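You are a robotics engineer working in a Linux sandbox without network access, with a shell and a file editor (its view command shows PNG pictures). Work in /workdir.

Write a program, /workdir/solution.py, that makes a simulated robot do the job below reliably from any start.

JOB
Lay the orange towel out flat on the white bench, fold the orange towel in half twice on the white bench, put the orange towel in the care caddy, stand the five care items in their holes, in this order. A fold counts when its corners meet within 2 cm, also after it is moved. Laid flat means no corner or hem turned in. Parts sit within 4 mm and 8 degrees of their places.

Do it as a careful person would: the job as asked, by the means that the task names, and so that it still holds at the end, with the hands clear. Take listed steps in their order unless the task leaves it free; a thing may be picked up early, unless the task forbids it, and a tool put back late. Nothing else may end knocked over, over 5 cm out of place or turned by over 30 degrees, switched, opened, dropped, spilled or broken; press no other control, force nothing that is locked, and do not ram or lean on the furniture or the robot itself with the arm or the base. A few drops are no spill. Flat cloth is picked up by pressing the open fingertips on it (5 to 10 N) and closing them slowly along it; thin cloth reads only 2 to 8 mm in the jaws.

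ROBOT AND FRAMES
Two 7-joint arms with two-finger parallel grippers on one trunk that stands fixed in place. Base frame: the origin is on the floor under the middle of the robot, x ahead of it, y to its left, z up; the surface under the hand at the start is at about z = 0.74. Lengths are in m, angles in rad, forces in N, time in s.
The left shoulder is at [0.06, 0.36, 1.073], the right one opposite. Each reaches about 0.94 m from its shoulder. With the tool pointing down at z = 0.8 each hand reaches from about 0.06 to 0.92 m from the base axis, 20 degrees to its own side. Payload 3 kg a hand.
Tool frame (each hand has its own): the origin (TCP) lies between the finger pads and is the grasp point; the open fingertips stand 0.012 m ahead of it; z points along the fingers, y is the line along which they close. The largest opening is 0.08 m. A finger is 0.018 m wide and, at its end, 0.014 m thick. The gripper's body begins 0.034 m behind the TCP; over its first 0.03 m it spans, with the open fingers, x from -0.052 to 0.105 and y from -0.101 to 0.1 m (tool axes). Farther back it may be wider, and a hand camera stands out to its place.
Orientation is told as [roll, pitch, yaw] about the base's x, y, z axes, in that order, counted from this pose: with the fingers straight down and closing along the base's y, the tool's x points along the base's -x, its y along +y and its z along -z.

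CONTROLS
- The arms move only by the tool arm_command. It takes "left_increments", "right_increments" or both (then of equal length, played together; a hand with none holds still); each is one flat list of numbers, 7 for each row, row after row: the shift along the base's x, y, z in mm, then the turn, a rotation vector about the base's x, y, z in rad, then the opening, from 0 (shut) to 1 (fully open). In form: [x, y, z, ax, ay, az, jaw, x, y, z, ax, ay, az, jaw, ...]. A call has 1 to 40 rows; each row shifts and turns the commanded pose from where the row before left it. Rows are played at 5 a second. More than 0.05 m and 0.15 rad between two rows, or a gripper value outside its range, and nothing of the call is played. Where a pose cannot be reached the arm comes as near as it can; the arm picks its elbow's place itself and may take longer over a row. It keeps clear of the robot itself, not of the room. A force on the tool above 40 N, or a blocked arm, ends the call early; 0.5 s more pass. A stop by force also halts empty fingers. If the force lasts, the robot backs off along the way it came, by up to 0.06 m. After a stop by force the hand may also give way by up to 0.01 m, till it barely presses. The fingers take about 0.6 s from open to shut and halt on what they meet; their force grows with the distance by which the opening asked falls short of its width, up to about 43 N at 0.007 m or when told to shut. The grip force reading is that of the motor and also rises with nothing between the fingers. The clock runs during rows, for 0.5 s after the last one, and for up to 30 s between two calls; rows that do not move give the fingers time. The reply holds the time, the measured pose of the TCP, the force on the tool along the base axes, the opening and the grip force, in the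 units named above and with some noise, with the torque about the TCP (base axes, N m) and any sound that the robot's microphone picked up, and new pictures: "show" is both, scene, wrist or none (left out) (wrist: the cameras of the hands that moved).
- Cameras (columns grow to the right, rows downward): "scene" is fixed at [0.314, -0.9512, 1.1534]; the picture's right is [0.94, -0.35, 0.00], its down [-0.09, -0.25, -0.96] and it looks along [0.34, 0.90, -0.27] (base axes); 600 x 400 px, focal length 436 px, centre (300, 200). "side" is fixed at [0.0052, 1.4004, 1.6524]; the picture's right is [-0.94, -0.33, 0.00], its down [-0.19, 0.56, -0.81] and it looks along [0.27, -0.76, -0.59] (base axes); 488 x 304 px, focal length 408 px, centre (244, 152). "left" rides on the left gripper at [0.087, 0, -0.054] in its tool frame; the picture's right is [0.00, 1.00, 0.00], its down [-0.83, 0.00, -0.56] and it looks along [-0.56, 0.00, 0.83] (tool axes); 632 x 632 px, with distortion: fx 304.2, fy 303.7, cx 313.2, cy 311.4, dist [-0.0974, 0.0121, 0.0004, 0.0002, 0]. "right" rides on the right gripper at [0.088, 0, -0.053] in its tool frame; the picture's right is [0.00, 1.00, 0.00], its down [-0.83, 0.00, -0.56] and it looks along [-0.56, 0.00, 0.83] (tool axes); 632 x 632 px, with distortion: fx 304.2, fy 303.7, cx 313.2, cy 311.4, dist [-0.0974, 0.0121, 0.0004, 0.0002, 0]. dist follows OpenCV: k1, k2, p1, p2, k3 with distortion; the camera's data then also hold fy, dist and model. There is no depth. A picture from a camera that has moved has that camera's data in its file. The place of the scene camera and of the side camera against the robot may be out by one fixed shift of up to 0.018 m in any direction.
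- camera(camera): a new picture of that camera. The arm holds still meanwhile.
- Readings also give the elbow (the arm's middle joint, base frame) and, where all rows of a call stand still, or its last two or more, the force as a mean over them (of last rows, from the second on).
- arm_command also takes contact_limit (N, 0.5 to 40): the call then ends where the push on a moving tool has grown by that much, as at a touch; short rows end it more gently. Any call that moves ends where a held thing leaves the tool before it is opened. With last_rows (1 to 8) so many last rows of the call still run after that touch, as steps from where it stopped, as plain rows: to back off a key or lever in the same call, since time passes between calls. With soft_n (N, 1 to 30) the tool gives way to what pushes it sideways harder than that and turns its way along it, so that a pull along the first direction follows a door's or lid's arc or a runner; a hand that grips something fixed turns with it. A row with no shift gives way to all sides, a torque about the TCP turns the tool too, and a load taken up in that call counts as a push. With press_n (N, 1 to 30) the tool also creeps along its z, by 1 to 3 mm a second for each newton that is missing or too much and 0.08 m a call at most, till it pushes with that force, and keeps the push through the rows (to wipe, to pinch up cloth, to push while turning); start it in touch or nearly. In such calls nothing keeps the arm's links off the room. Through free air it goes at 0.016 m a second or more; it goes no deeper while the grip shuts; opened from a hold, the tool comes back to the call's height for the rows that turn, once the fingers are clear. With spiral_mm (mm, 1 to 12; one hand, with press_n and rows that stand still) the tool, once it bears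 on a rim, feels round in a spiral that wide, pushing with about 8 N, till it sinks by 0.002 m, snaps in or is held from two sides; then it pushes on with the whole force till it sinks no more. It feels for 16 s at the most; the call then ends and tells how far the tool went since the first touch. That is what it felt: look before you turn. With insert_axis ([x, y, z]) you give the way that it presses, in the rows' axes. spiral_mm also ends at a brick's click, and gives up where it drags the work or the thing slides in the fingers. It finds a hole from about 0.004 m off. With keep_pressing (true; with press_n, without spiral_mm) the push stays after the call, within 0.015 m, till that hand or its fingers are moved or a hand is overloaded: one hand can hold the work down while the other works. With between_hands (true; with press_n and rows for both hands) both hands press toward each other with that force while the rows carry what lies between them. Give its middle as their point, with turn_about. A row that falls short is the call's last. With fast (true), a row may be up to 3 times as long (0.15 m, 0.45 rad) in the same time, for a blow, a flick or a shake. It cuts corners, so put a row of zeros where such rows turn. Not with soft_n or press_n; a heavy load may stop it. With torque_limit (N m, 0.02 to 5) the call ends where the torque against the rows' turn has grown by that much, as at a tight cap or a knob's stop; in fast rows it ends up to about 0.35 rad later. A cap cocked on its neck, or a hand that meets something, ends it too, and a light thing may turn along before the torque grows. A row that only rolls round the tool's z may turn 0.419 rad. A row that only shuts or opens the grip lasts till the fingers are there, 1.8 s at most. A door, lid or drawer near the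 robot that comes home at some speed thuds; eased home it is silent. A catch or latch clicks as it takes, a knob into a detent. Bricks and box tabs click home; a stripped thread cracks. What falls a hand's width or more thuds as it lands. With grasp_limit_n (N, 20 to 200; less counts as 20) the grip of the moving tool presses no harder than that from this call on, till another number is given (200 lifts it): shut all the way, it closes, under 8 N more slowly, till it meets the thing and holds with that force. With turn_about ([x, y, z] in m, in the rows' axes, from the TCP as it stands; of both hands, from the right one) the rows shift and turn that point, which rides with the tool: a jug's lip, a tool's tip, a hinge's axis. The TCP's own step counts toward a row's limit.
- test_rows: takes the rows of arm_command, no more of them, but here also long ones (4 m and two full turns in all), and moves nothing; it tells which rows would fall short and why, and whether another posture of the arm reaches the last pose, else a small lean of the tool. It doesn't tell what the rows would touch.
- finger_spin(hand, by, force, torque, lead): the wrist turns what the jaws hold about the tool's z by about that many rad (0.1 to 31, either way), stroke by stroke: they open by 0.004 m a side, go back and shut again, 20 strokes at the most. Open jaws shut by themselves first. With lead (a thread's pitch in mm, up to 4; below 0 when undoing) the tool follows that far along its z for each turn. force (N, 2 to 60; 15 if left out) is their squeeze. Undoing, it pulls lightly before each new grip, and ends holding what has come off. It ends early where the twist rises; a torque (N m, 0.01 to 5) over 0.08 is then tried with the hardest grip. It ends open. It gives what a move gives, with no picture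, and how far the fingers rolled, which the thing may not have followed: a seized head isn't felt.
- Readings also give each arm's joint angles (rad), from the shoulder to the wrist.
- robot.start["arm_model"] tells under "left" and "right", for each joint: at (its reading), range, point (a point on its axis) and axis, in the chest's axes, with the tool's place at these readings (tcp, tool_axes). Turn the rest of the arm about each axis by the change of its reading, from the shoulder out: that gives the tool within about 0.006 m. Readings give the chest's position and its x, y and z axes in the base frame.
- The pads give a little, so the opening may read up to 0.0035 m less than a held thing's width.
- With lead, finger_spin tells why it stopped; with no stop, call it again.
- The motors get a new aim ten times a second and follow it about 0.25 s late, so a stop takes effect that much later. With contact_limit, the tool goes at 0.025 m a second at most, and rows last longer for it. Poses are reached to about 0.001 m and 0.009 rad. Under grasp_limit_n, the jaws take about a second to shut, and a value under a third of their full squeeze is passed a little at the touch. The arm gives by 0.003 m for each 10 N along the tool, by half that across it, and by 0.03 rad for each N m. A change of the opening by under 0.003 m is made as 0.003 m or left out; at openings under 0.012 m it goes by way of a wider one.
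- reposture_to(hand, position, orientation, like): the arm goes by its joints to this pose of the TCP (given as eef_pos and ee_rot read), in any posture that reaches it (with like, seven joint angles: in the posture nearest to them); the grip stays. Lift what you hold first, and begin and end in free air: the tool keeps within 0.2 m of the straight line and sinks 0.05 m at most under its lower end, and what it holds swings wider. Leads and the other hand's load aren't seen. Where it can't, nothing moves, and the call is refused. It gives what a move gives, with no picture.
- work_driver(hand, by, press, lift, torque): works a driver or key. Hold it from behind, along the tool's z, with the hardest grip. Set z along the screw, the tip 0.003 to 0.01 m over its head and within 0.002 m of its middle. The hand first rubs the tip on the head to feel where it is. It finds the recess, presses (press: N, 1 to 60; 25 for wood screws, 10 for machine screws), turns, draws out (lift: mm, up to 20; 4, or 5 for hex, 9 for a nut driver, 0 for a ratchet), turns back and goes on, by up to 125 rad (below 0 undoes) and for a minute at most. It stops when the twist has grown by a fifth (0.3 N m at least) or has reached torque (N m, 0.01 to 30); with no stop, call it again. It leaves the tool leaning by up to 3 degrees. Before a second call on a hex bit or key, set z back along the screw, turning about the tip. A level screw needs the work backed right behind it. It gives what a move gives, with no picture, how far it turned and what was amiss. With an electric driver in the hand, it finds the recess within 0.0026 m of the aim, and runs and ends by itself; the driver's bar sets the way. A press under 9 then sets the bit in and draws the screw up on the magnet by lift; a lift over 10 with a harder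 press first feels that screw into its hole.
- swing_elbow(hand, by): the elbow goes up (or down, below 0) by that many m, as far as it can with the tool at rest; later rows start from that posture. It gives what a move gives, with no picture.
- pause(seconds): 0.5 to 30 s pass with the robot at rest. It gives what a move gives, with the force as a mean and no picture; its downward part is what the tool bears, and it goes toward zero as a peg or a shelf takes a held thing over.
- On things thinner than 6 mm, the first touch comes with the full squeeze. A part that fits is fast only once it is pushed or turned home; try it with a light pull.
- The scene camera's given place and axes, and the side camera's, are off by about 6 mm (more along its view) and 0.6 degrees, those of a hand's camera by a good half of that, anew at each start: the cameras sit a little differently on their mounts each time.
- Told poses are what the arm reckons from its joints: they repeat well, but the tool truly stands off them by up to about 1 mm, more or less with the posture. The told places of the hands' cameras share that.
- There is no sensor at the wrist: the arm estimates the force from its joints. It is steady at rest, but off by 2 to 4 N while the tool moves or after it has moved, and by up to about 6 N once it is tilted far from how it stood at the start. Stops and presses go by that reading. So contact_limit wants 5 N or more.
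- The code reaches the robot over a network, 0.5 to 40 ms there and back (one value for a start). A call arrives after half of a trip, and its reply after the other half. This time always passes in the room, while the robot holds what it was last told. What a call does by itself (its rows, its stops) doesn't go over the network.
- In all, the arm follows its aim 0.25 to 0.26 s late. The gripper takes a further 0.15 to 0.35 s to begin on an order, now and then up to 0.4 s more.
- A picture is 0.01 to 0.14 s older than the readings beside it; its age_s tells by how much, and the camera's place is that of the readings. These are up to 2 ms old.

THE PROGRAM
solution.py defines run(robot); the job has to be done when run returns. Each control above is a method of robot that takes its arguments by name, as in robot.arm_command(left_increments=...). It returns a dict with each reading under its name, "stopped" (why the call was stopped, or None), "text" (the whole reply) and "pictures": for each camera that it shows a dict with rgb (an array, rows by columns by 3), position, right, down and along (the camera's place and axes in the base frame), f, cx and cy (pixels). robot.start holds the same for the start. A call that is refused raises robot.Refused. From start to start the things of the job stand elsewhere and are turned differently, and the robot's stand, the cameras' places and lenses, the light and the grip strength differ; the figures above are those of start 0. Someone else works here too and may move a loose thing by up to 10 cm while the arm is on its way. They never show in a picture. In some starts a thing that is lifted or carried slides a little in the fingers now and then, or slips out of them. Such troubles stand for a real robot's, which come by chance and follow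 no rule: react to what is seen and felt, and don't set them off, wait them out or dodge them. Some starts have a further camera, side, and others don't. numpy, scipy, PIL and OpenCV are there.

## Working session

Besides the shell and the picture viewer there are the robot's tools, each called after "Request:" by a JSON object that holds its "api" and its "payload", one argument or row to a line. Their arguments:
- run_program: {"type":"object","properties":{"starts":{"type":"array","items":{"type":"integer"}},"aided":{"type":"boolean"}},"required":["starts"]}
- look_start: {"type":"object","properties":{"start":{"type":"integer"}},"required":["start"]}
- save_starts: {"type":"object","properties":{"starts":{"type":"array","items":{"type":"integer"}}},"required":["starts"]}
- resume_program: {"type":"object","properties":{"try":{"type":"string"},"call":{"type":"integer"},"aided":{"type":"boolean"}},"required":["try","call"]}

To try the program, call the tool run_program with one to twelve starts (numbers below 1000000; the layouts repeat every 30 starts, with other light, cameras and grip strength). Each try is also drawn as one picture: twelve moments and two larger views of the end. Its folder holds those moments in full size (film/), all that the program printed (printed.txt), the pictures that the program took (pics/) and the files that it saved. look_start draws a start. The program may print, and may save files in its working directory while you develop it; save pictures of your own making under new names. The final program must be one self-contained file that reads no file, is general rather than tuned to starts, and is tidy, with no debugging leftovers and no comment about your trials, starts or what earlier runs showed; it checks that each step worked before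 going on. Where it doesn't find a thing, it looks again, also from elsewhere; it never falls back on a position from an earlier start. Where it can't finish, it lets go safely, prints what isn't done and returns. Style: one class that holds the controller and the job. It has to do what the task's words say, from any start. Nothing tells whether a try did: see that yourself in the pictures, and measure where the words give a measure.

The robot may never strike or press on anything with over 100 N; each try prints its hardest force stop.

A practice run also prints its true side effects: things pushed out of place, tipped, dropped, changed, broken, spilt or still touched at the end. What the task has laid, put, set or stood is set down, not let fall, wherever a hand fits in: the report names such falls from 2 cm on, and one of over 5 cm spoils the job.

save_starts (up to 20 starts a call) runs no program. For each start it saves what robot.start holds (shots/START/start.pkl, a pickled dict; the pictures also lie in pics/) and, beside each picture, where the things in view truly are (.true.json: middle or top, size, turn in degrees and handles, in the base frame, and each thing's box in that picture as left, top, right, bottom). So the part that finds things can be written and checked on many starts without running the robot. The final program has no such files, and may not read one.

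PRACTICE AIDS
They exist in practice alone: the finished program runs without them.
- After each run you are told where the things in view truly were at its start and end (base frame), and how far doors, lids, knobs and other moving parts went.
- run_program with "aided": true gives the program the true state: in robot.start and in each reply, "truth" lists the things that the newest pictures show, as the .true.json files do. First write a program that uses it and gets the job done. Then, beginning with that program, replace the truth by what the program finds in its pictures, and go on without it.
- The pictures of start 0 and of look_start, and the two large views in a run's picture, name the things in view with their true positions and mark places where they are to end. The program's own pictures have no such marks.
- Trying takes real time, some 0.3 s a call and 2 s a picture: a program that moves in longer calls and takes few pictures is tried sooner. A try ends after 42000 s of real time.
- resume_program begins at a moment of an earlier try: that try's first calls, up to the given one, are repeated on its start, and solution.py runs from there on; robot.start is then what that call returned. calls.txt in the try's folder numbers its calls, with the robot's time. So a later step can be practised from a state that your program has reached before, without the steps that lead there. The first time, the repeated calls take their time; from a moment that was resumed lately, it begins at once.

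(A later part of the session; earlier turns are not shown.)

```bash
cd /workdir; ls; ls dev; wc -l dev/p*.py; cat dev/p0_head.py dev/p1_motion.py
```

```text
__pycache__
dev
pics
runs
shots
solution.py
start0
v
base.py
build.sh
crop.py
e1.py
e10.py
e11.py
e12.py
e13.py
e14.py
e15.py
e16.py
e17.py
e18.py
e19.py
e2.py
e20.py
e21.py
e3.py
e4.py
e5.py
e6.py
e7.py
e8.py
e9.py
flow.sh
hooks.py
job.py
kin.py
last.sh
lg.py
lr.sh
mem.py
mont.py
old_p2_v1.txt
old_p2_v2.txt
old_p2_v3.txt
old_p2_v4.txt
p0_head.py
p1_motion.py
p2_towel.py
p3_fold.py
p5_items.py
p9_tail.py
pin.py
rel.py
seq.py
show.py
spk.py
t1.py
t10.py
t11.py
t12.py
t13.py
t14.py
t15.py
t16.py
t17.py
t2.py
t3.py
t4.py
t5.py
t6.py
t7.py
t8.py
t9.py
util.py
vis.py
  112 dev/p0_head.py
  270 dev/p1_motion.py
  446 dev/p2_towel.py
  129 dev/p3_fold.py
  302 dev/p5_items.py
    7 dev/p9_tail.py
   11 dev/pin.py
 1277 total
"""Lay the orange towel flat, fold it twice, put it in the care caddy, and stand the care items in their holes."""
from collections import namedtuple
from contextlib import suppress
from itertools import combinations, permutations, product

import cv2
import numpy as np
from scipy.ndimage import gaussian_filter1d
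from scipy.spatial.transform import Rotation

HANDS = ("left", "right")
OTHER = {"left": "right", "right": "left"}
SIDE = {"left": 1.0, "right": -1.0}
DOWN = np.diag([-1.0, 1.0, -1.0])       # tool axes with the fingers straight down
OPEN = 0.08                             # widest opening of the jaws
TIP = 0.012                             # fingertips ahead of the TCP
GIVE = 0.0003                           # how far the arm gives along the tool for each newton
BENCH_Z, BOARD_Z = 0.74, 0.748
CAMERA = np.array([0.087, 0.0, -0.054])  # a hand camera's place in its tool's axes
PIXEL = 0.001                           # cell of the top-down maps

TOWEL_LONG, TOWEL_SHORT = 0.392, 0.288
LAYER = 0.0015                          # thickness of the cloth
OVERHANG = 0.032                        # a folded end juts this far over the bench's edge to be taken by its faces
FROM_CORNER, FROM_HEM = 0.017, 0.004    # a corner is pinched this far along its hem and this far inside it
FLAP = 0.018                            # so much of the cloth then stands between the fingers
PINCH_GAP = 0.036                       # opening of the jaws as they come down on cloth
HEM_SPAN, DIAGONAL_SPAN = 0.355, 0.438  # from hand to hand, with a long hem or a diagonal stretched between them

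CADDY_SIZE = (0.316, 0.236)
CADDY_HEIGHT = 0.036
FLOOR_Z, RACK_Z = 0.744, 0.77           # the caddy's floor and the top of its rack
RACK_ALONG = (0.0958, 0.155)            # near and far side of the rack, from the caddy's middle
HOLE_ALONG = 0.1253

# parts: (from, to, width) up from the foot; grip: TCP under the top; hole: its place across the caddy and its width;
# mark: height of the telltale patch; low, high: that patch's log(red / green), log(blue / green) and log(brightness)
Item = namedtuple("Item", "name square parts grip hole mark low high")
ITEMS = (
    Item("green solution bottle", False, ((0, 0.062, 0.036), (0.075, 0.092, 0.0185)), 0.005, (0.0875, 0.0374),
         0.085, (-1.3, -0.3, -1.4), (-0.36, -0.03, 0.4)),
    Item("mini whitener bottle", False, ((0, 0.054, 0.027), (0.064, 0.08, 0.018)), 0.004, (0.039, 0.0284),
         0.073, (-0.8, 0.26, -0.8), (-0.19, 0.75, 0.6)),
    Item("cedar block", True, ((0, 0.055, 0.032),), 0.006, (-0.087, 0.0336),
         0.054, (0.25, -0.24, -0.45), (0.62, -0.03, 0.4)),
    Item("suede eraser", True, ((0.012, 0.05, 0.023), (0, 0.062, 0.022)), 0.008, (-0.039, 0.0244),
         0.06, (0.015, -0.2, -0.2), (0.11, -0.095, 0.7)),
    Item("round dauber brush", False, ((0, 0.052, 0.0165), (0.058, 0.068, 0.021), (0.068, 0.085, 0.017)), 0.014,
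         (0.0, 0.0186), 0.079, (-0.2, -0.3, -5.0), (0.3, 0.3, -0.9)),
)
BRUSH = ITEMS[-1]


def unit(v):
    v = np.asarray(v, float)
    return v / max(np.linalg.norm(v), 1e-9)


def dist(a, b):
    return float(np.linalg.norm(np.asarray(a) - np.asarray(b)))


def cross(a, b):
    return a[..., 0] * b[..., 1] - a[..., 1] * b[..., 0]


def perp(v):
    return np.array([-v[1], v[0]])


def heading(v):
    return float(np.arctan2(v[1], v[0]))


def toward(angle):
    return np.array([np.cos(angle), np.sin(angle)])


def wrap(angle, period=2 * np.pi):
    return (angle + period / 2) % period - period / 2


def pose(xy, z, yaw=0.0, lean=(0.0, 0.0)):
    """A tool pose: place, the way the fingers lean (a level vector, its length in rad) and yaw."""
    return np.array([xy[0], xy[1], z, lean[0], lean[1], yaw], float)


def tilted(xy, z, yaw, tilt):
    """A pose turned about the line that the jaws close on; a positive tilt lowers the camera."""
    return pose(xy, z, yaw, tilt * toward(yaw))


def axes_of(p):
    return (Rotation.from_rotvec([p[4], -p[3], 0]) * Rotation.from_rotvec([0, 0, p[5]])).as_matrix() @ DOWN


class Unfinished(Exception):
    """A step of the job could not be done."""


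class CaddyJob:
    def __init__(self, robot):
        self.robot = robot
        self.state = dict(robot.start)
        self.jaw = {h: min(self.width(h), OPEN) for h in HANDS}
        self.shoulder = {h: np.add(self.state["chest position"], robot.start["arm_model"][h]["point"][1])
                         for h in HANDS}
        self.mount = {h: np.zeros(3) for h in HANDS}    # true less told place of a hand camera, in its own axes
        self.twist = {h: 0.0 for h in HANDS}            # yaw of a hand less the heading of the hem that it holds
        self.near_x = self.right_y = None               # edges of the bench
        self.caddy = None

    # ------------------------------------------------------------------ moving

    def call(self, control, **arguments):
        reply = getattr(self.robot, control)(**arguments)
        self.state.update(reply)
        return reply

    def width(self, hand):
        return self.state[hand + "_gripper_width"]

    def azimuth(self, hand, xy):
        return heading(np.asarray(xy[:2]) - self.shoulder[hand][:2])

    def middle_yaw(self, hand, xy):
        """The yaw at which the last joint stands in the middle of its range."""
        return self.azimuth(hand, xy) - SIDE[hand] * np.pi / 4

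    def here(self, hand):
        place = np.array(self.state[hand + "_eef_pos"], float)
        axes = Rotation.from_euler("xyz", self.state[hand + "_ee_rot"]).as_matrix() @ DOWN
        lean = unit(axes[:2, 2]) * np.arccos(np.clip(-axes[2, 2], -1, 1))
        upright = Rotation.from_rotvec([-lean[1], lean[0], 0]).as_matrix() @ axes
        middle = self.middle_yaw(hand, place)
        return pose(place, place[2], middle + wrap(heading(-upright[:2, 0]) - middle), lean)

    def yaw_for(self, hand, xy, closing, like=None):
        """The yaw that closes the jaws along a line: of the two, the one nearer to `like`."""
        like = self.azimuth(hand, xy) if like is None else like
        return like + wrap(heading(closing) - np.pi / 2 - like, np.pi)

    def allowed_yaw(self, hand, xy, yaw):
        middle = self.middle_yaw(hand, xy)
        return float(np.clip(yaw, middle - 2.5, middle + 2.5))

    def stretch(self, hand, xy, z, lean=0.0):
        """Distance from shoulder to wrist with the fingers leaning outward by that angle."""
        out = dist(xy[:2], self.shoulder[hand][:2]) - 0.207 * np.sin(lean) - 0.088 * np.cos(lean)
        up = z - self.shoulder[hand][2] + 0.207 * np.cos(lean) - 0.088 * np.sin(lean)
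        return float(np.hypot(out, up))

    def reaches(self, hand, xy):
        """Whether the hand can stand upright on the bench there."""
        return 0.215 < self.stretch(hand, xy, BENCH_Z + TIP) < 0.708

    def aloft(self, hand, xy, z, yaw, lean=0.0):
        """A pose in the air, leaning as far as the reach needs."""
        limit = 0.675 if z > BENCH_Z + 0.06 else 0.708
        while lean < 0.7 and self.stretch(hand, xy, z, lean) > limit:
            lean += 0.02
        while lean > -0.5 and self.stretch(hand, xy, z, lean) < 0.225:
            lean -= 0.02
        return pose(xy, z, self.allowed_yaw(hand, xy, yaw), lean * toward(self.azimuth(hand, xy)))

    def play(self, rows, **options):
        """Plays rows for one or both hands; False if a call was stopped."""
        for hand in rows:
            rows[hand] = [[*row[:6], min(row[6] / OPEN, 1.0)] for row in rows[hand]]
        for first in range(0, len(next(iter(rows.values()))), 40):
            lists = {h + "_increments": [float(v) for row in rows[h][first:first + 40] for v in row] for h in rows}
            if self.call("arm_command", **lists, **options)["stopped"]:
                return False
        return True

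    def move(self, paths, step=0.045, rest=0, **options):
        """Takes hands through equally many poses each, in step; True if they all arrived."""
        rows = {h: [] for h in paths}
        at = {h: self.here(h) for h in paths}
        for goals in zip(*paths.values()):
            legs = {h: goal - at[h] for h, goal in zip(paths, goals)}
            count = max(max(np.linalg.norm(d[:3]) / step, (np.linalg.norm(d[3:5]) + abs(d[5])) / 0.14)
                        for d in legs.values())
            count = max(int(np.ceil(count)), 1)
            for h, leg in legs.items():
                for _ in range(count):
                    before, at[h] = at[h], at[h] + leg / count
                    turn = Rotation.from_matrix(axes_of(at[h]) @ axes_of(before).T).as_rotvec()
                    rows[h].append([*(1000 * leg[:3] / count), *turn, self.jaw[h]])
        for h in paths:
            rows[h] += [[0] * 6 + [self.jaw[h]]] * rest
        return self.play(rows, **options) and all(
            dist(self.here(h)[:3], at[h][:3]) < 0.01 and dist(self.here(h)[3:], at[h][3:]) < 0.1 for h in paths)

    def go(self, hand, *poses, **options):
        return self.move({hand: poses}, **options)

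    def raised(self, hand, by):
        return self.here(hand) + [0, 0, by, 0, 0, 0]

    def travel(self, hand, goal, height=BENCH_Z + 0.18):
        """Up to a safe height, across, and down to the goal."""
        start = self.here(hand)
        over = max(height, min(start[2], goal[2]))
        poses = [goal]
        if dist(start[:2], goal[:2]) > 0.03:
            poses = [np.r_[p[:2], over, p[3:]] for p in (start, goal) if p[2] < over - 0.005] + poses
        return self.go(hand, *poses)

    def set_jaws(self, hands, opening, rest=1):
        for hand in hands:
            self.jaw[hand] = opening
        self.play({hand: [[0] * 6 + [opening]] * (1 + rest) for hand in hands})

    def untwist(self, hand):
        """Brings the elbow back over the line from shoulder to hand if it has wandered off."""
        at = self.here(hand)
        azimuth = self.azimuth(hand, at)
        if abs(self.state[hand + "_joint angles"][2]) > 0.6:
            with suppress(self.robot.Refused):
                self.call("reposture_to", hand=hand, position=list(self.state[hand + "_eef_pos"]),
                          orientation=list(self.state[hand + "_ee_rot"]),
                          like=[azimuth, -0.3, 0.0, 2.3, 0.0, 1.1, azimuth - float(at[5])])

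    def park(self, hand, far=False):
        """Takes a hand up and to its own side, out of the other's way."""
        goal = pose((0.42, -0.52 if hand == "right" else 0.66 if far else 0.3), 1.1)
        if dist(self.here(hand), goal) > 0.03:
            self.travel(hand, goal)
            self.untwist(hand)

    # ------------------------------------------------------------------ seeing

    def snap(self, hand):
        picture = dict(self.call("camera", camera=hand)["pictures"][hand])
        picture["axes"] = np.array([picture["right"], picture["down"], picture["along"]], float)
        picture["position"] = picture["position"] + self.mount[hand] @ picture["axes"]
        picture["lens"] = np.array([[picture["f"], 0, picture["cx"] - 0.5],
                                    [0, picture.get("fy", picture["f"]), picture["cy"] - 0.5], [0, 0, 1]])
        picture["dist"] = np.array(picture.get("dist", np.zeros(5)), float)
        return picture

    def look_down(self, hand, xy, height):
        """A picture from above, with the point in the middle of the part that the fingers leave free."""
        self.jaw[hand] = OPEN
        self.travel(hand, pose((xy[0] + 0.06, xy[1]), BENCH_Z + height - 0.03, 0.0, (-0.3, 0.0)))
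        self.untwist(hand)
        return self.snap(hand)

    @staticmethod
    def project(picture, points):
        """Pixels of points in the base frame; far outside the picture for those that it cannot show."""
        local = (np.asarray(points, float) - picture["position"]) @ picture["axes"].T
        depth = np.maximum(local[..., 2], 1e-3)
        x, y = local[..., 0] / depth, local[..., 1] / depth
        k1, k2, p1, p2, k3 = picture["dist"]
        r2 = np.minimum(x * x + y * y, 3.5)
        gain = 1 + r2 * (k1 + r2 * (k2 + r2 * k3))
        u = x * gain + 2 * p1 * x * y + p2 * (r2 + 2 * x * x)
        v = y * gain + 2 * p2 * x * y + p1 * (r2 + 2 * y * y)
        lens = picture["lens"]
        return np.stack([lens[0, 0] * u + lens[0, 2], lens[1, 1] * v + lens[1, 2]], -1)

    def pixels(self, picture, points):
        return np.clip(np.rint(self.project(picture, points)), 0, len(picture["rgb"]) - 1).astype(int)

    @staticmethod
    def sight_lines(picture, pixels):
        """Directions of pixels in the camera's axes, at unit depth."""
        flat = cv2.undistortPointsIter(np.array(pixels, float).reshape(-1, 1, 2), picture["lens"], picture["dist"],
                                       None, None, (cv2.TERM_CRITERIA_COUNT, 30, 0))[:, 0]
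        return np.c_[flat, np.ones(len(flat))]

    def top_down(self, picture, low, high, z, image=None, cell=PIXEL):
        """The picture laid on a level plane between two corners: rows run along x, columns along y."""
        x, y = np.meshgrid(np.arange(low[0], high[0], cell), np.arange(low[1], high[1], cell), indexing="ij")
        pixels = self.project(picture, np.stack([x, y, np.full_like(x, z)], -1)).astype(np.float32)
        return cv2.remap(picture["rgb"] if image is None else image, pixels[..., 0], pixels[..., 1], cv2.INTER_LINEAR)

    @staticmethod
    def balanced(picture):
        """The picture's colours as parts of the bench's white."""
        rgb = cv2.GaussianBlur(picture["rgb"], (0, 0), 0.8).astype(np.float32) + 3
        free = rgb[:380].reshape(-1, 3)
        return rgb / np.median(free[free.min(1) > np.percentile(free.min(1), 70)], axis=0)

    @staticmethod
    def largest(mask):
        count, labels, stats, _ = cv2.connectedComponentsWithStats(mask.astype(np.uint8))
        return labels == 1 + np.argmax(stats[1:, 4]) if count > 1 else np.zeros(mask.shape, bool)

    @staticmethod
    def opened(mask, size):
        disc = cv2.getStructuringElement(cv2.MORPH_ELLIPSE, (size, size))
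        return cv2.morphologyEx(mask.astype(np.uint8), cv2.MORPH_OPEN, disc) > 0

    @staticmethod
    def closed(mask, size):
        disc = cv2.getStructuringElement(cv2.MORPH_ELLIPSE, (size, size))
        return cv2.morphologyEx(mask.astype(np.uint8), cv2.MORPH_CLOSE, disc) > 0

    def calibrate(self, hand, picture):
        """Finds how the camera sits on its mount from where it shows the black pads of the open fingers."""
        value = cv2.GaussianBlur(picture["rgb"], (0, 0), 1).max(2).astype(float)
        pads = []
        for left in (110, 370):
            window = value[350:510, left:left + 160]
            dark, light = np.percentile(window, [5, 50])
            rows, columns = np.nonzero(self.largest(self.opened(window < 0.6 * dark + 0.4 * light, 5)))
            pads.append((left + columns.mean(), 350 + rows.mean(), len(rows)))
        pads = np.array(pads)
        lines = self.sight_lines(picture, pads[:, :2])
        spacing = lines[1, 0] - lines[0, 0]
        fill = pads[:, 2] / spacing ** 2 / (picture["f"] / 304.2) ** 2
        if np.abs(fill / 3400 - 1).max() > 0.1 or abs(lines[1, 1] - lines[0, 1]) > 0.02:
            return False
        self.mount[hand] = 0.094 * np.array([0.0, 0.417, 1.0]) - 0.094 * 0.945 / spacing * lines.mean(0)
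        return True

    def find_bench(self, picture):
        """The near and the right edge of the bench top."""
        low = np.array([0.1, -0.85])
        view = cv2.GaussianBlur(self.top_down(picture, low, (0.8, 0.0), BENCH_Z), (0, 0), 1.5).astype(float) + 1
        value = view.mean(2)
        tint = view / value[..., None]
        pale = (value > 0.8 * np.percentile(value, 85)) & (np.ptp(tint, axis=2) < 0.35)
        white, level = np.median(tint[pale], axis=0), np.median(value[pale])
        top = self.largest(self.opened((np.abs(tint - white).max(2) < 0.09) & (value > 0.62 * level), 15))
        across, along = top.sum(1) > 100, top.sum(0) > 100
        if not (across.any() and along.any()):
            return False
        self.near_x = low[0] + PIXEL * np.percentile(top[:, along].argmax(0), 30)
        self.right_y = low[1] + PIXEL * np.percentile(top[across].argmax(1), 30)
        return True

    def find_caddy(self, picture):
        """Middle and direction of the caddy, from the teal that the picture shows both at its foot and at its rim."""
        low, high = np.array([self.near_x, self.right_y]), (self.near_x + 0.7, self.right_y + 1.0)
        rgb = 150 * self.balanced(picture)
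        teal = (rgb[..., 1] > 1.17 * rgb[..., 0]) & (rgb[..., 1] > 0.85 * rgb[..., 2]) & (rgb[..., 0] < 100)
        tray = self.closed(self.largest(self.opened(teal, 3)), 5) | self.opened(rgb.max(2) < 75, 3)
        tray[380:] = False
        tray = (255 * tray).astype(np.uint8)
        both = [self.top_down(picture, low, high, BENCH_Z + z, tray) > 127 for z in (0.0, CADDY_HEIGHT)]
        cells = np.argwhere(self.largest(self.opened(self.closed(both[0] & both[1], 9), 15)))
        if len(cells) < 100:
            return False
        middle, sides, angle = cv2.minAreaRect(cells.astype(np.float32))
        if np.abs(PIXEL * np.sort(sides)[::-1] - CADDY_SIZE).max() > 0.015:
            return False
        angle = wrap(np.radians(angle) + (0 if sides[0] > sides[1] else np.pi / 2), np.pi)
        self.caddy = {"middle": low + PIXEL * np.array(middle), "along": toward(angle)}
        return True

    def caddy_point(self, along, across):
        return self.caddy["middle"] + along * self.caddy["along"] + across * perp(self.caddy["along"])

    def wall_y(self):
        """How far the caddy stands out to the right."""
        return min(self.caddy_point(s * CADDY_SIZE[0] / 2, -CADDY_SIZE[1] / 2)[1] for s in (-1, 1))

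    def look_for_caddy(self):
        for dx, dy in ((0.2, 0.58), (0.25, 0.45), (0.15, 0.7), (0.3, 0.35)):
            if self.find_caddy(self.look_down("left", (self.near_x + dx, self.right_y + dy), 0.42)):
                return
        raise Unfinished("the caddy was not found")

    def look_for_bench(self):
        if not any(self.find_bench(self.look_down("right", xy, 0.5)) for xy in ((0.5, -0.3), (0.42, -0.4), (0.55, -0.15))):
            raise Unfinished("the bench was not found")

    def survey(self):
        """Calibrates both hand cameras over bare bench, and finds the bench and the caddy."""
        self.park("left")
        self.look_for_bench()
        for hand, across, look in (("right", 0.28, self.look_for_bench), ("left", 0.6, self.look_for_caddy)):
            for dx, dy in ((0.0, 0.0), (0.02, -0.07), (0.02, 0.07)):
                self.travel(hand, tilted((self.near_x + 0.36 + dx, self.right_y + across + dy), 0.9, 0.0, -0.15))
                if self.calibrate(hand, self.snap(hand)):
                    break
            look()
            self.park(hand)
```

```bash
cd /workdir; cat dev/p2_towel.py
```

```text
    # ------------------------------------------------------------------ the towel in pictures

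    def orange(self, image):
        """The largest patch that has the towel's colour."""
        red, green, blue = cv2.GaussianBlur(image.astype(np.float32) + 4, (0, 0), 0.7).transpose(2, 0, 1)
        return self.largest(self.opened((red > 1.25 * green) & (red > 1.55 * blue) & (green > 0.9 * blue), 3))

    def outline(self, picture, around=None, radius=1.0):
        """The towel's outline on the bench as points a millimetre apart, counterclockwise; or None."""
        low = np.array([self.near_x + 0.003, self.right_y + 0.003])
        high = np.array([self.near_x + 0.77, self.caddy["middle"][1] + 0.1])
        if around is not None:
            low, high = np.maximum(low, around - radius), np.minimum(high, around + radius)
        if (high - low).min() < 0.01:
            return None
        cloth = self.orange(self.top_down(picture, low, high, BENCH_Z + 0.002))
        if cloth.sum() < 400:
            return None
        contours = cv2.findContours(cloth.astype(np.uint8), cv2.RETR_EXTERNAL, cv2.CHAIN_APPROX_NONE)[0]
        points = gaussian_filter1d(low + PIXEL * max(contours, key=len)[:, 0, ::-1], 1.5, axis=0, mode="wrap")
        points = np.vstack([points, points[:1]])
        run = np.r_[0, np.cumsum(np.linalg.norm(np.diff(points, axis=0), axis=1))]
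        marks = np.arange(0, run[-1], 0.001)
        points = np.c_[np.interp(marks, run, points[:, 0]), np.interp(marks, run, points[:, 1])]
        return points if self.area(points) > 0 else points[::-1]

    @staticmethod
    def area(outline):
        return cross(outline, np.roll(outline, -1, 0)).sum() / 2

    @staticmethod
    def tip_at(outline, index, stretch=slice(6, 38)):
        """Describes the outline at a vertex: the two edges that meet there, and how much like a bare corner it is."""
        edges = []
        for way in (1, -1):
            points = outline[(index + way * np.arange(400)) % len(outline)]
            middle = points[stretch].mean(0)
            direction = np.linalg.svd(points[stretch] - middle, full_matrices=False)[2][0]
            direction *= np.sign(direction @ (middle - points[0]))
            length = 20
            while length < 390 and np.abs(cross(points[5:length + 5] - points[5], unit(
                    points[length + 4] - points[5]))).max() < 0.0018 + 2e-5 * length:
                length += 3
            edges.append((middle, direction, length / 1000))
        (m1, d1, l1), (m2, d2, l2) = edges
        angle = np.degrees(np.arccos(np.clip(d1 @ d2, -1, 1)))
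        apex = m1 + d1 * cross(m2 - m1, d2) / cross(d1, d2) if 40 < angle < 140 else outline[index]
        blunt = np.linalg.norm(outline - apex, axis=1).min()
        fault = abs(angle - 90) / 8 + max(blunt - 0.003, 0) / 0.002 + max(0.06 - min(l1, l2), 0) / 0.02
        return {"index": index, "point": apex if blunt < 0.007 else outline[index], "blunt": blunt, "angle": angle,
                "apex": apex, "edges": (d1, d2), "lengths": (l1, l2), "inward": unit(d1 + d2), "fault": fault,
                "clean": blunt < 0.009 and abs(angle - 90) < 11}

    def tips(self, outline):
        """All places where the outline turns sharply outward."""
        ahead, behind = np.roll(outline, -16, 0) - outline, outline - np.roll(outline, 16, 0)
        turn = np.arctan2(cross(behind, ahead), (behind * ahead).sum(1))
        peak = np.max([np.roll(turn, k) for k in range(-18, 19)], axis=0)
        return [self.tip_at(outline, i) for i in np.flatnonzero((turn >= peak) & (turn > 0.6))]

    def corners(self, outline):
        """The corners of a roughly rectangular outline: near left, near right, far right, far left."""
        angle = wrap(np.radians(cv2.minAreaRect((outline / PIXEL).astype(np.float32))[2]), np.pi / 2)
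        diagonals = [toward(angle + turn) for turn in (np.pi - 0.6, np.pi + 0.6, -0.6, 0.6)]
        return [self.tip_at(outline, np.argmax(outline @ diagonal), slice(18, 70)) for diagonal in diagonals]

    def look_at_towel(self):
        """The whole outline from above, looking from other places if it isn't seen."""
        near, left = self.place_for_towel()
        middle = np.array([near + 0.13, left - 0.2])
        for shift in ((0.0, 0.0), (0.12, 0.0), (-0.05, 0.15)):
            outline = self.outline(self.look_down("right", middle + shift, 0.48))
            if outline is not None:
                return outline
        raise Unfinished("the towel was not found")

    def place_for_towel(self):
        """Where the near hem and the left edge of the flat towel go: on the bench, and in easy reach of both hands."""
        left = self.wall_y() - np.clip((self.wall_y() - self.right_y - TOWEL_LONG) / 2, 0.018, 0.04)
        near = self.near_x + 0.03
        while dist((near + FLAP, left - TOWEL_LONG + FROM_CORNER), self.shoulder["right"][:2]) < 0.34:
            near += 0.005
        return near, left

    def openness(self, outline):
        return self.area(outline) / (TOWEL_LONG * TOWEL_SHORT)

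    def lies_flat(self, outline, slack=1.0):
        """Whether the outline is the towel's whole rectangle, with no corner or hem turned in."""
        corners = self.corners(outline)
        points = np.array([corner["point"] for corner in corners])
        sides = np.linalg.norm(np.roll(points, -1, 0) - points, axis=1) - [TOWEL_LONG, TOWEL_SHORT] * 2
        return (np.abs(sides).max() < 0.012 * slack and self.openness(outline) > 0.995 - 0.012 * slack
                and all(c["blunt"] < 0.008 * slack and abs(c["angle"] - 90) < 8 * slack for c in corners))

    def near_hem(self, outline):
        """The ends of the near long hem, one for each hand, if the towel is open enough to be taken by it."""
        ends = dict(zip(HANDS, self.corners(outline)))
        if self.openness(outline) > 0.75 and dist(ends["left"]["point"], ends["right"]["point"]) > TOWEL_LONG - 0.09:
            if all(self.grip_at(h, ends[h], ends[OTHER[h]]["point"]) for h in HANDS):
                return ends
        return None

    def next_corner(self, outline, anchor):
        """The tip at the other end of the long hem that runs from the anchor, or None."""
        best, best_score = None, -np.inf
        for tip in self.tips(outline):
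            offset = anchor - tip["point"]
            aim = tip["edges"][int(offset[0] > 0)] @ unit(offset)
            if (60 < tip["angle"] < 150 and TOWEL_SHORT + 0.015 < np.linalg.norm(offset) < TOWEL_LONG + 0.01
                    and abs(offset[0]) > 0.12 and aim > np.cos(0.45 if tip["angle"] < 115 else 0.3)
                    and self.grip_at("right", tip, anchor)):
                score = 10 * offset[1] - min(tip["fault"], 3)
                if score > best_score:
                    best, best_score = tip, score
        return best

    @staticmethod
    def notch(outline, tip, anchor):
        """Where another hem crosses the one from the tip to the anchor, and the ways that the two go on; or None."""
        way = 1 if tip["point"][0] > anchor[0] else -1
        points = outline[(tip["index"] + way * np.arange(260)) % len(outline)]
        ahead, behind = points[32:] - points[16:-16], points[16:-16] - points[:-32]
        turn = way * np.arctan2(cross(behind, ahead), (behind * ahead).sum(1))
        k = np.argmin(turn)
        return (points[k + 16], unit(behind[k]), -unit(ahead[k])) if turn[k] < -0.5 else None

    def hem_line(self, picture, start, direction):
        """How plainly a hem shows as a thin dark line on the cloth, from near a point on, in about that direction."""
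        low, cell = start - 0.09, 0.0005
        view = self.top_down(picture, low, start + 0.09, BENCH_Z + 0.003, cell=cell)
        shade = np.log(view[..., 0].astype(np.float32) + 4)
        dark = cv2.GaussianBlur(shade, (0, 0), 4) - cv2.GaussianBlur(shade, (0, 0), 1.2)
        dark *= cv2.distanceTransform(self.orange(view).astype(np.uint8), cv2.DIST_L2, 3) > 10
        best = 0.0
        for turn, shift in product(np.arange(-0.4, 0.4, 0.025), np.arange(-0.008, 0.008, cell)):
            line = start + shift * perp(direction) + np.outer(np.arange(0.01, 0.05, 0.001), toward(heading(direction) + turn))
            rows, columns = np.rint((line - low) / cell).astype(int).T
            best = max(best, np.percentile(dark[rows, columns], 30))
        return best

    def lies_on_top(self, outline, tip, anchor):
        """Whether the hem from the tip to the anchor runs over the layer that crosses it, not under it."""
        notch = self.notch(outline, tip, anchor)
        if notch is None:
            return True
        point, own, crossing = notch
        picture = self.look_down("right", point - 0.035 * unit(own + crossing), 0.17)
        return self.hem_line(picture, point, own) > self.hem_line(picture, point, crossing)

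    # ------------------------------------------------------------------ handling cloth

    def holds_cloth(self, hand):
        return self.jaw[hand] == 0 and 0.0012 < self.width(hand) < 0.015

    def grip_at(self, hand, tip, partner=None):
        """How a hand can pinch a tip, or None: the spot, the line that the jaws close on, and the way into the cloth.

        A corner is taken by the hem that runs to the partner if there is room, a narrow tip by its middle.
        """
        grips = [(tip["point"] + 0.02 * tip["inward"], tip["inward"], tip["inward"])]
        if tip["angle"] > 68:
            merits = tip["lengths"] if partner is None else [edge @ (partner - tip["point"]) for edge in tip["edges"]]
            first = int(np.argmax(merits))
            grips = []
            for along, sign in ((tip["edges"][first], 1), (tip["edges"][1 - first], -1)):
                inside = perp(along) * np.sign(perp(along) @ tip["inward"])
                grips += [(tip["point"] + (FROM_CORNER + more) * along + FROM_HEM * inside, sign * along, inside)
                          for more in (0.0, 0.008, 0.016, 0.024)]
        return next((grip for grip in grips if self.can_pinch(hand, grip)), None)

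    def can_pinch(self, hand, grip):
        """Whether the hand gets there, with both fingers on the bench and clear of the caddy."""
        spot, along, _ = grip
        for side in (-1, 1):
            finger = spot + side * (PINCH_GAP / 2 + 0.018) * perp(along)
            offset = finger - self.caddy["middle"]
            local = np.abs([offset @ self.caddy["along"], cross(self.caddy["along"], offset)])
            if (local < np.divide(CADDY_SIZE, 2) + 0.018).all():
                return False
        return self.reaches(hand, spot) and spot[0] > self.near_x + 0.01 and spot[1] > self.right_y + 0.005

    def facing(self, hand, xy, along):
        """The yaw at which the hem in a hand's jaws runs that way."""
        middle = self.middle_yaw(hand, xy)
        return self.allowed_yaw(hand, xy, middle + wrap(heading(along) + self.twist[hand] - middle))

    def hover(self, hand, grip):
        spot, along, _ = grip
        self.twist[hand] = 0.0 if abs(wrap(heading(along) - self.middle_yaw(hand, spot))) < 1.9 else np.pi
        self.jaw[hand] = PINCH_GAP
        return self.travel(hand, self.aloft(hand, spot, BENCH_Z + 0.1, self.facing(hand, spot, along)), BENCH_Z + 0.15)

    def press(self, hands, layers=1):
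        """Lowers the fingertips from just over the cloth until each hand presses with 5 to 10 N."""
        idle = {h: self.state[h + "_force"][2] for h in hands}
        drops = {h: self.here(h)[2] - (BENCH_Z + TIP + LAYER * layers - 0.0005) for h in hands}
        for count in (6, 2, 2, 2):
            if not self.play({h: [[0, 0, -1000 * drops[h] / count, 0, 0, 0, self.jaw[h]]] * count
                              + [[0] * 6 + [self.jaw[h]]] * 2 for h in hands}):
                return
            missing = {h: 7.5 - (self.state[h + "_force"][2] - idle[h]) for h in hands}
            if all(abs(force) < 2.5 for force in missing.values()):
                return
            drops = {h: min(force, 7.0) * GIVE for h, force in missing.items()}

    def pinch(self, grips):
        """Presses the open fingertips on the cloth, closes them slowly along it and lifts it a little."""
        hands = list(grips)
        self.jaw.update(dict.fromkeys(hands, PINCH_GAP))
        if self.move({h: [pose(grip[0], BENCH_Z + z, self.here(h)[5]) for z in (0.055, TIP + 0.012)]
                      for h, grip in grips.items()}, step=0.02, rest=1):
            self.press(hands)
            self.play({h: [[0] * 6 + [gap] for gap in np.linspace(PINCH_GAP, 0.008, 4)[1:]] for h in hands})
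            self.set_jaws(hands, 0.0)
            self.move({h: [self.raised(h, 0.016)] for h in hands}, step=0.01, rest=1)
        self.let_go([h for h in hands if not self.holds_cloth(h)])

    def let_go(self, hands):
        if hands:
            self.set_jaws(hands, 0.045)
            self.move({h: [self.aloft(h, self.here(h), self.here(h)[2] + 0.08, self.here(h)[5])] for h in hands}, step=0.03)

    def take(self, tips, partner=None):
        """Pinches the cloth at a tip for each hand, after a close look to see that the tips are still there."""
        grips = {h: self.grip_at(h, tip, tips[OTHER[h]]["point"] if len(tips) > 1 else partner) for h, tip in tips.items()}
        if not (all(grips.values()) and all(self.hover(h, grips[h]) for h in tips)):
            return False
        for deeper in (0.0, 0.004, 0.01, 0.018):
            now = {}
            for hand, tip in tips.items():
                if not self.holds_cloth(hand):
                    outline = self.outline(self.snap(hand), tip["point"], 0.08)
                    if outline is None or np.linalg.norm(outline - tip["point"], axis=1).min() > 0.03:
                        return False
                    shifts = [seen["point"] - tip["point"] for seen in self.tips(outline)
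                              if dist(seen["point"], tip["point"]) < 0.02 and seen["inward"] @ tip["inward"] > 0.95
                              and max(seen["fault"], tip["fault"]) < 3]
                    spot, along, inside = grips[hand]
                    inward = deeper * inside if tip["clean"] else (deeper + 0.008) * tip["inward"]
                    now[hand] = (spot + sum(shifts[:1]) + inward, along, inside)
            if not all(self.can_pinch(h, grip) for h, grip in now.items()):
                return False
            self.pinch(now)
            if all(self.holds_cloth(h) for h in tips):
                return True
        return False

    def shake(self, hands):
        """Shakes the hanging towel out, so that bent hems and corners fall straight, and lets it come to rest."""
        strokes = [-70, 0] + [140, 0, -140, 0] * 2 + [120, 0, -80, 0, 30] + [0] * 10
        self.play({h: [[dx, 0, 0, 0, 0, 0, 0] for dx in strokes] for h in hands}, fast=True)
        return all(self.holds_cloth(h) for h in hands)

    def put_down(self):
        """Lowers whatever cloth the hands still hold on the free part of the bench, and lets go."""
        near, left = self.place_for_towel()
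        spots = {"left": (near + 0.05, left - 0.07), "right": (near + 0.05, left - 0.3)}
        holding = [h for h in HANDS if self.holds_cloth(h)]
        if any(self.here(h)[2] > BENCH_Z + 0.06 for h in holding):
            self.move({h: [self.aloft(h, spots[h], BENCH_Z + 0.04, self.here(h)[5])] for h in holding}, step=0.03)
        self.let_go([h for h in HANDS if self.jaw[h] == 0])

    # ------------------------------------------------------------------ laying the towel flat

    def hanging_spot(self):
        return np.array([0.52, min(self.wall_y() - 0.1, -0.12), 1.47])

    @staticmethod
    def level(hand, point, back=0.0, turn=0.0):
        """A pose with the fingers nearly level and pointing across the bench, so far short of a point."""
        yaw = -SIDE[hand] * (1.3 - turn)
        return tilted(point[:2] - back * toward(yaw), point[2], yaw, 1.3)

    def lowest_line(self, picture, spot):
        """The sight line to the lowest point of the towel that hangs under a spot, or None."""
        sure = self.orange(picture["rgb"][:345])
        if sure.sum() < 150:
            return None
        red, green, blue = self.balanced(picture)[:345].transpose(2, 0, 1)      # seen edge on, the cloth is paler
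        labels = cv2.connectedComponents((sure | (red > 1.04 * green) & (red > 1.2 * blue)).astype(np.uint8))[1]
        cloth = (labels == labels[sure][0]) & (cv2.distanceTransform((~sure).astype(np.uint8), cv2.DIST_L2, 3) < 60)
        lines = self.sight_lines(picture, np.argwhere(cloth)[:, ::-1]) @ picture["axes"]
        offset = spot[:2] - picture["position"][:2]
        lines *= (offset @ offset / np.maximum(lines[:, :2] @ offset, 1e-6))[:, None]
        bottom = lines[np.argmin(lines[:, 2])]
        near = lines[(np.linalg.norm(lines - bottom, axis=1) < 0.03) & (lines[:, 2] < bottom[2] + 0.015)]
        return np.r_[near[:, :2].mean(0), bottom[2]]

    def lowest_point(self, hand):
        """Where the towel in the other hand ends, from two pictures side by side; or None."""
        spot, sights = self.hanging_spot(), []
        height = spot[2] - 0.38
        for side in (-1, 1, -1, 1):
            self.go(hand, self.level(hand, np.array([spot[0] + 0.06 * side, spot[1], height + 0.03]), 0.17),
                    rest=2 if sights else 15)
            picture = self.snap(hand)
            line = self.lowest_line(picture, spot)
            if line is None:
                height, sights = min(height + 0.1, spot[2] - 0.22), []
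                continue
            sights.append((picture["position"], line))
            height = np.clip(picture["position"][2] + line[2], max(height - 0.04, spot[2] - 0.48), spot[2] - 0.22)
            if len(sights) > 1:
                (a, u), (b, v) = sights[-2:]
                ends = a + u * cross(b - a, v) / cross(u, v), b + v * cross(b - a, u) / cross(u, v)
                if dist(*ends) < 0.035 and dist(ends[0][:2], spot[:2]) < 0.15:
                    return min(ends, key=lambda end: end[2])
        return None

    def take_lowest(self, hand):
        """The other hand lets the towel hang, and this one takes its lowest corner."""
        holder, spot = OTHER[hand], self.hanging_spot()
        self.jaw[hand], self.twist[hand] = OPEN, 0.0
        if self.here(holder)[2] < BENCH_Z + 0.3:
            self.go(holder, self.aloft(holder, self.here(holder), BENCH_Z + 0.35, self.here(holder)[5]))
        self.move({holder: [self.level(holder, spot)], hand: [self.level(hand, spot - [0, 0, 0.33], 0.22)]})
        for turn in (0.0, 0.8, 0.4, 0.0, 0.8):      # a corner that faces the hand broadside slips out of the jaws
            self.go(holder, self.level(holder, spot, turn=turn))
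            if not (self.holds_cloth(holder) if turn else self.shake([holder])):
                break
            tip = self.lowest_point(hand)
            if tip is not None:
                grip = tip + [0, 0, 0.016]
                self.go(hand, self.level(hand, grip, 0.08), self.level(hand, grip, -0.002), step=0.025)
                self.set_jaws([hand], 0.0)
                if self.holds_cloth(hand):
                    return True
                self.set_jaws([hand], OPEN)
                self.go(hand, self.level(hand, grip, 0.22))
        return False

    def hand_over(self, hand):
        """Of two hands that hold the towel one above the other, the lower goes up and the upper lets go."""
        spot, other = self.hanging_spot(), OTHER[hand]
        self.move({hand: [self.level(hand, spot - [0, 0, z], back) for z, back in ((0.2, 0.04), (0.05, 0.0))],
                   other: [self.level(other, spot - [0, 0, z], 0.14) for z in (0.05, 0.18)]})
        self.set_jaws([other], OPEN)

    def spread(self, span, hang, end, way, height=0.03):
        """Both hands lift the towel `span` apart so that it hangs by `hang`, shake it out and draw it along x.

        The left hand stops at `end`, at that height.
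        """
        y = {"left": end[1], "right": end[1] - span}
        start = max(end[0] - way * (hang - height + 0.09), 0.29)
        while self.stretch("left", (start, y["left"]), BENCH_Z + hang + 0.05, 0.7) > 0.69:
            start -= 0.005

        def carry(*points, **options):
            return self.move({h: [self.aloft(h, (x, y[h]), BENCH_Z + z, self.facing(h, (end[0], y[h]), (0, -SIDE[h])))
                                  for x, z in points] for h in HANDS}, **options)

        if self.here("left")[2] < BENCH_Z + 0.15:
            self.move({h: [self.aloft(h, self.here(h), BENCH_Z + 0.15, self.here(h)[5])] for h in HANDS})
        if not (carry((0.47, hang + 0.14)) and self.shake(HANDS)):
            return False
        carry((start, hang + 0.05), step=0.03, rest=6)
        return carry((start, hang + 0.015), (start + 0.06 * way, hang - 0.012), (end[0] - 0.02 * way, height + 0.005),
                     (end[0], height), step=0.02) and all(self.holds_cloth(h) for h in HANDS)

    def lay_by_hem(self, span, way):
        near, left = self.place_for_towel()
        end = (near + (FLAP if way < 0 else TOWEL_SHORT - FLAP), left - FROM_CORNER)
        if self.spread(span, TOWEL_SHORT - FLAP, end, way):
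            self.let_go(HANDS)

    def apart(self):
        return dist(self.here("left")[:3], self.here("right")[:3])

    def take_diagonal(self, outline):
        """From any heap: what hangs lowest is a corner, and what hangs lowest from a corner is the opposite one."""
        middle = outline.mean(0)
        tips = [tip for tip in self.tips(outline) if self.grip_at("right", tip)]
        tips.sort(key=lambda tip: min(tip["fault"], 3) - 15 * dist(tip["point"], middle))
        if not any(self.take({"right": tip}) for tip in tips[:2]):
            return False
        if not self.take_lowest("left"):
            return False
        self.hand_over("left")
        return self.take_lowest("right")

    def take_fold(self, outline):
        """The right hand pinches the right end of the fold that the towel was laid by."""
        edge = outline[np.abs(outline[:, 1] - self.right_y - 0.04) < 0.002]
        for deeper in (0.014, 0.024) if len(edge) else ():
            grip = (edge[np.argmin(edge[:, 0])] + [deeper, 0], np.array([0.0, 1.0]), None)
            if not self.holds_cloth("right") and self.can_pinch("right", grip) and self.hover("right", grip):
                self.pinch({"right": grip})
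        return self.holds_cloth("right")

    def open_out(self, outline):
        """Lays the towel by a diagonal, turning it over until a long hem from the left hand lies on top; then by that hem."""
        near, left = self.place_for_towel()
        holding, span = self.take_diagonal(outline), DIAGONAL_SPAN
        for way in (-1, 1, -1, 1):
            end = (max(near - 0.02, self.near_x + 0.05) if way < 0 else near + 0.29, left - 0.01)
            if not (holding and self.spread(span, 0.235, end, way)):
                return
            self.let_go(["right"])
            outline, anchor = self.look_at_towel(), self.here("left")[:2]
            tip = self.next_corner(outline, anchor)
            if tip is not None and self.lies_on_top(outline, tip, anchor):
                if self.take({"right": tip}, anchor):
                    self.lay_by_hem(min(self.apart(), HEM_SPAN), 1)
                return
            if tip is not None and way < 0 and self.take_fold(outline):
                span = self.apart()
            else:
                holding, span = self.take_lowest("right"), DIAGONAL_SPAN

    def smooth(self, corners, layers=1):
        """Brushes corners down and outward with the shut fingers of the right hand, just clear of the cloth."""
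        z = BENCH_Z + TIP + 0.0015 + 0.0025 * layers
        self.jaw["right"] = 0.0
        for corner in corners:
            end = corner["apex"] if corner["blunt"] < 0.025 else corner["point"]
            end = np.array([end[0], min(end[1] + 0.004 * corner["inward"][1], self.wall_y() - 0.028)])
            start = end + 0.065 * corner["inward"]
            yaw = self.yaw_for("right", end, self.caddy["along"], 1.0)
            if self.reaches("right", end) and self.travel("right", pose(start, z + 0.012, yaw), BENCH_Z + 0.075):
                self.go("right", pose(start, z, yaw), pose(end, z, yaw), pose(end, z + 0.012, yaw), step=0.012)

    def lay_flat(self):
        """Opens the towel out and lays it by a long hem again and again until it lies flat; returns its outline."""
        relaid, way = 0, 1
        for _ in range(20):
            self.put_down()
            self.park("left")
            outline = self.look_at_towel()
            if self.lies_flat(outline, 2.5):
                self.smooth(self.corners(outline))
                outline = self.look_at_towel()
                if self.lies_flat(outline) and self.near_hem(outline):
                    return outline
            ends = self.near_hem(outline) if relaid < (9 if self.openness(outline) > 0.95 else 4) else None
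            relaid = relaid + 1 if ends else 0
            if ends is None:
                self.open_out(outline)
                way = 1
            elif self.take(ends):
                clean = all(tip["clean"] for tip in ends.values())
                way = -1 if clean and (way > 0 or self.openness(outline) > 0.97 and relaid % 3) else 1
                self.lay_by_hem(min(self.apart() + 0.015 * clean, HEM_SPAN), way)
        raise Unfinished("the towel could not be laid flat")
```

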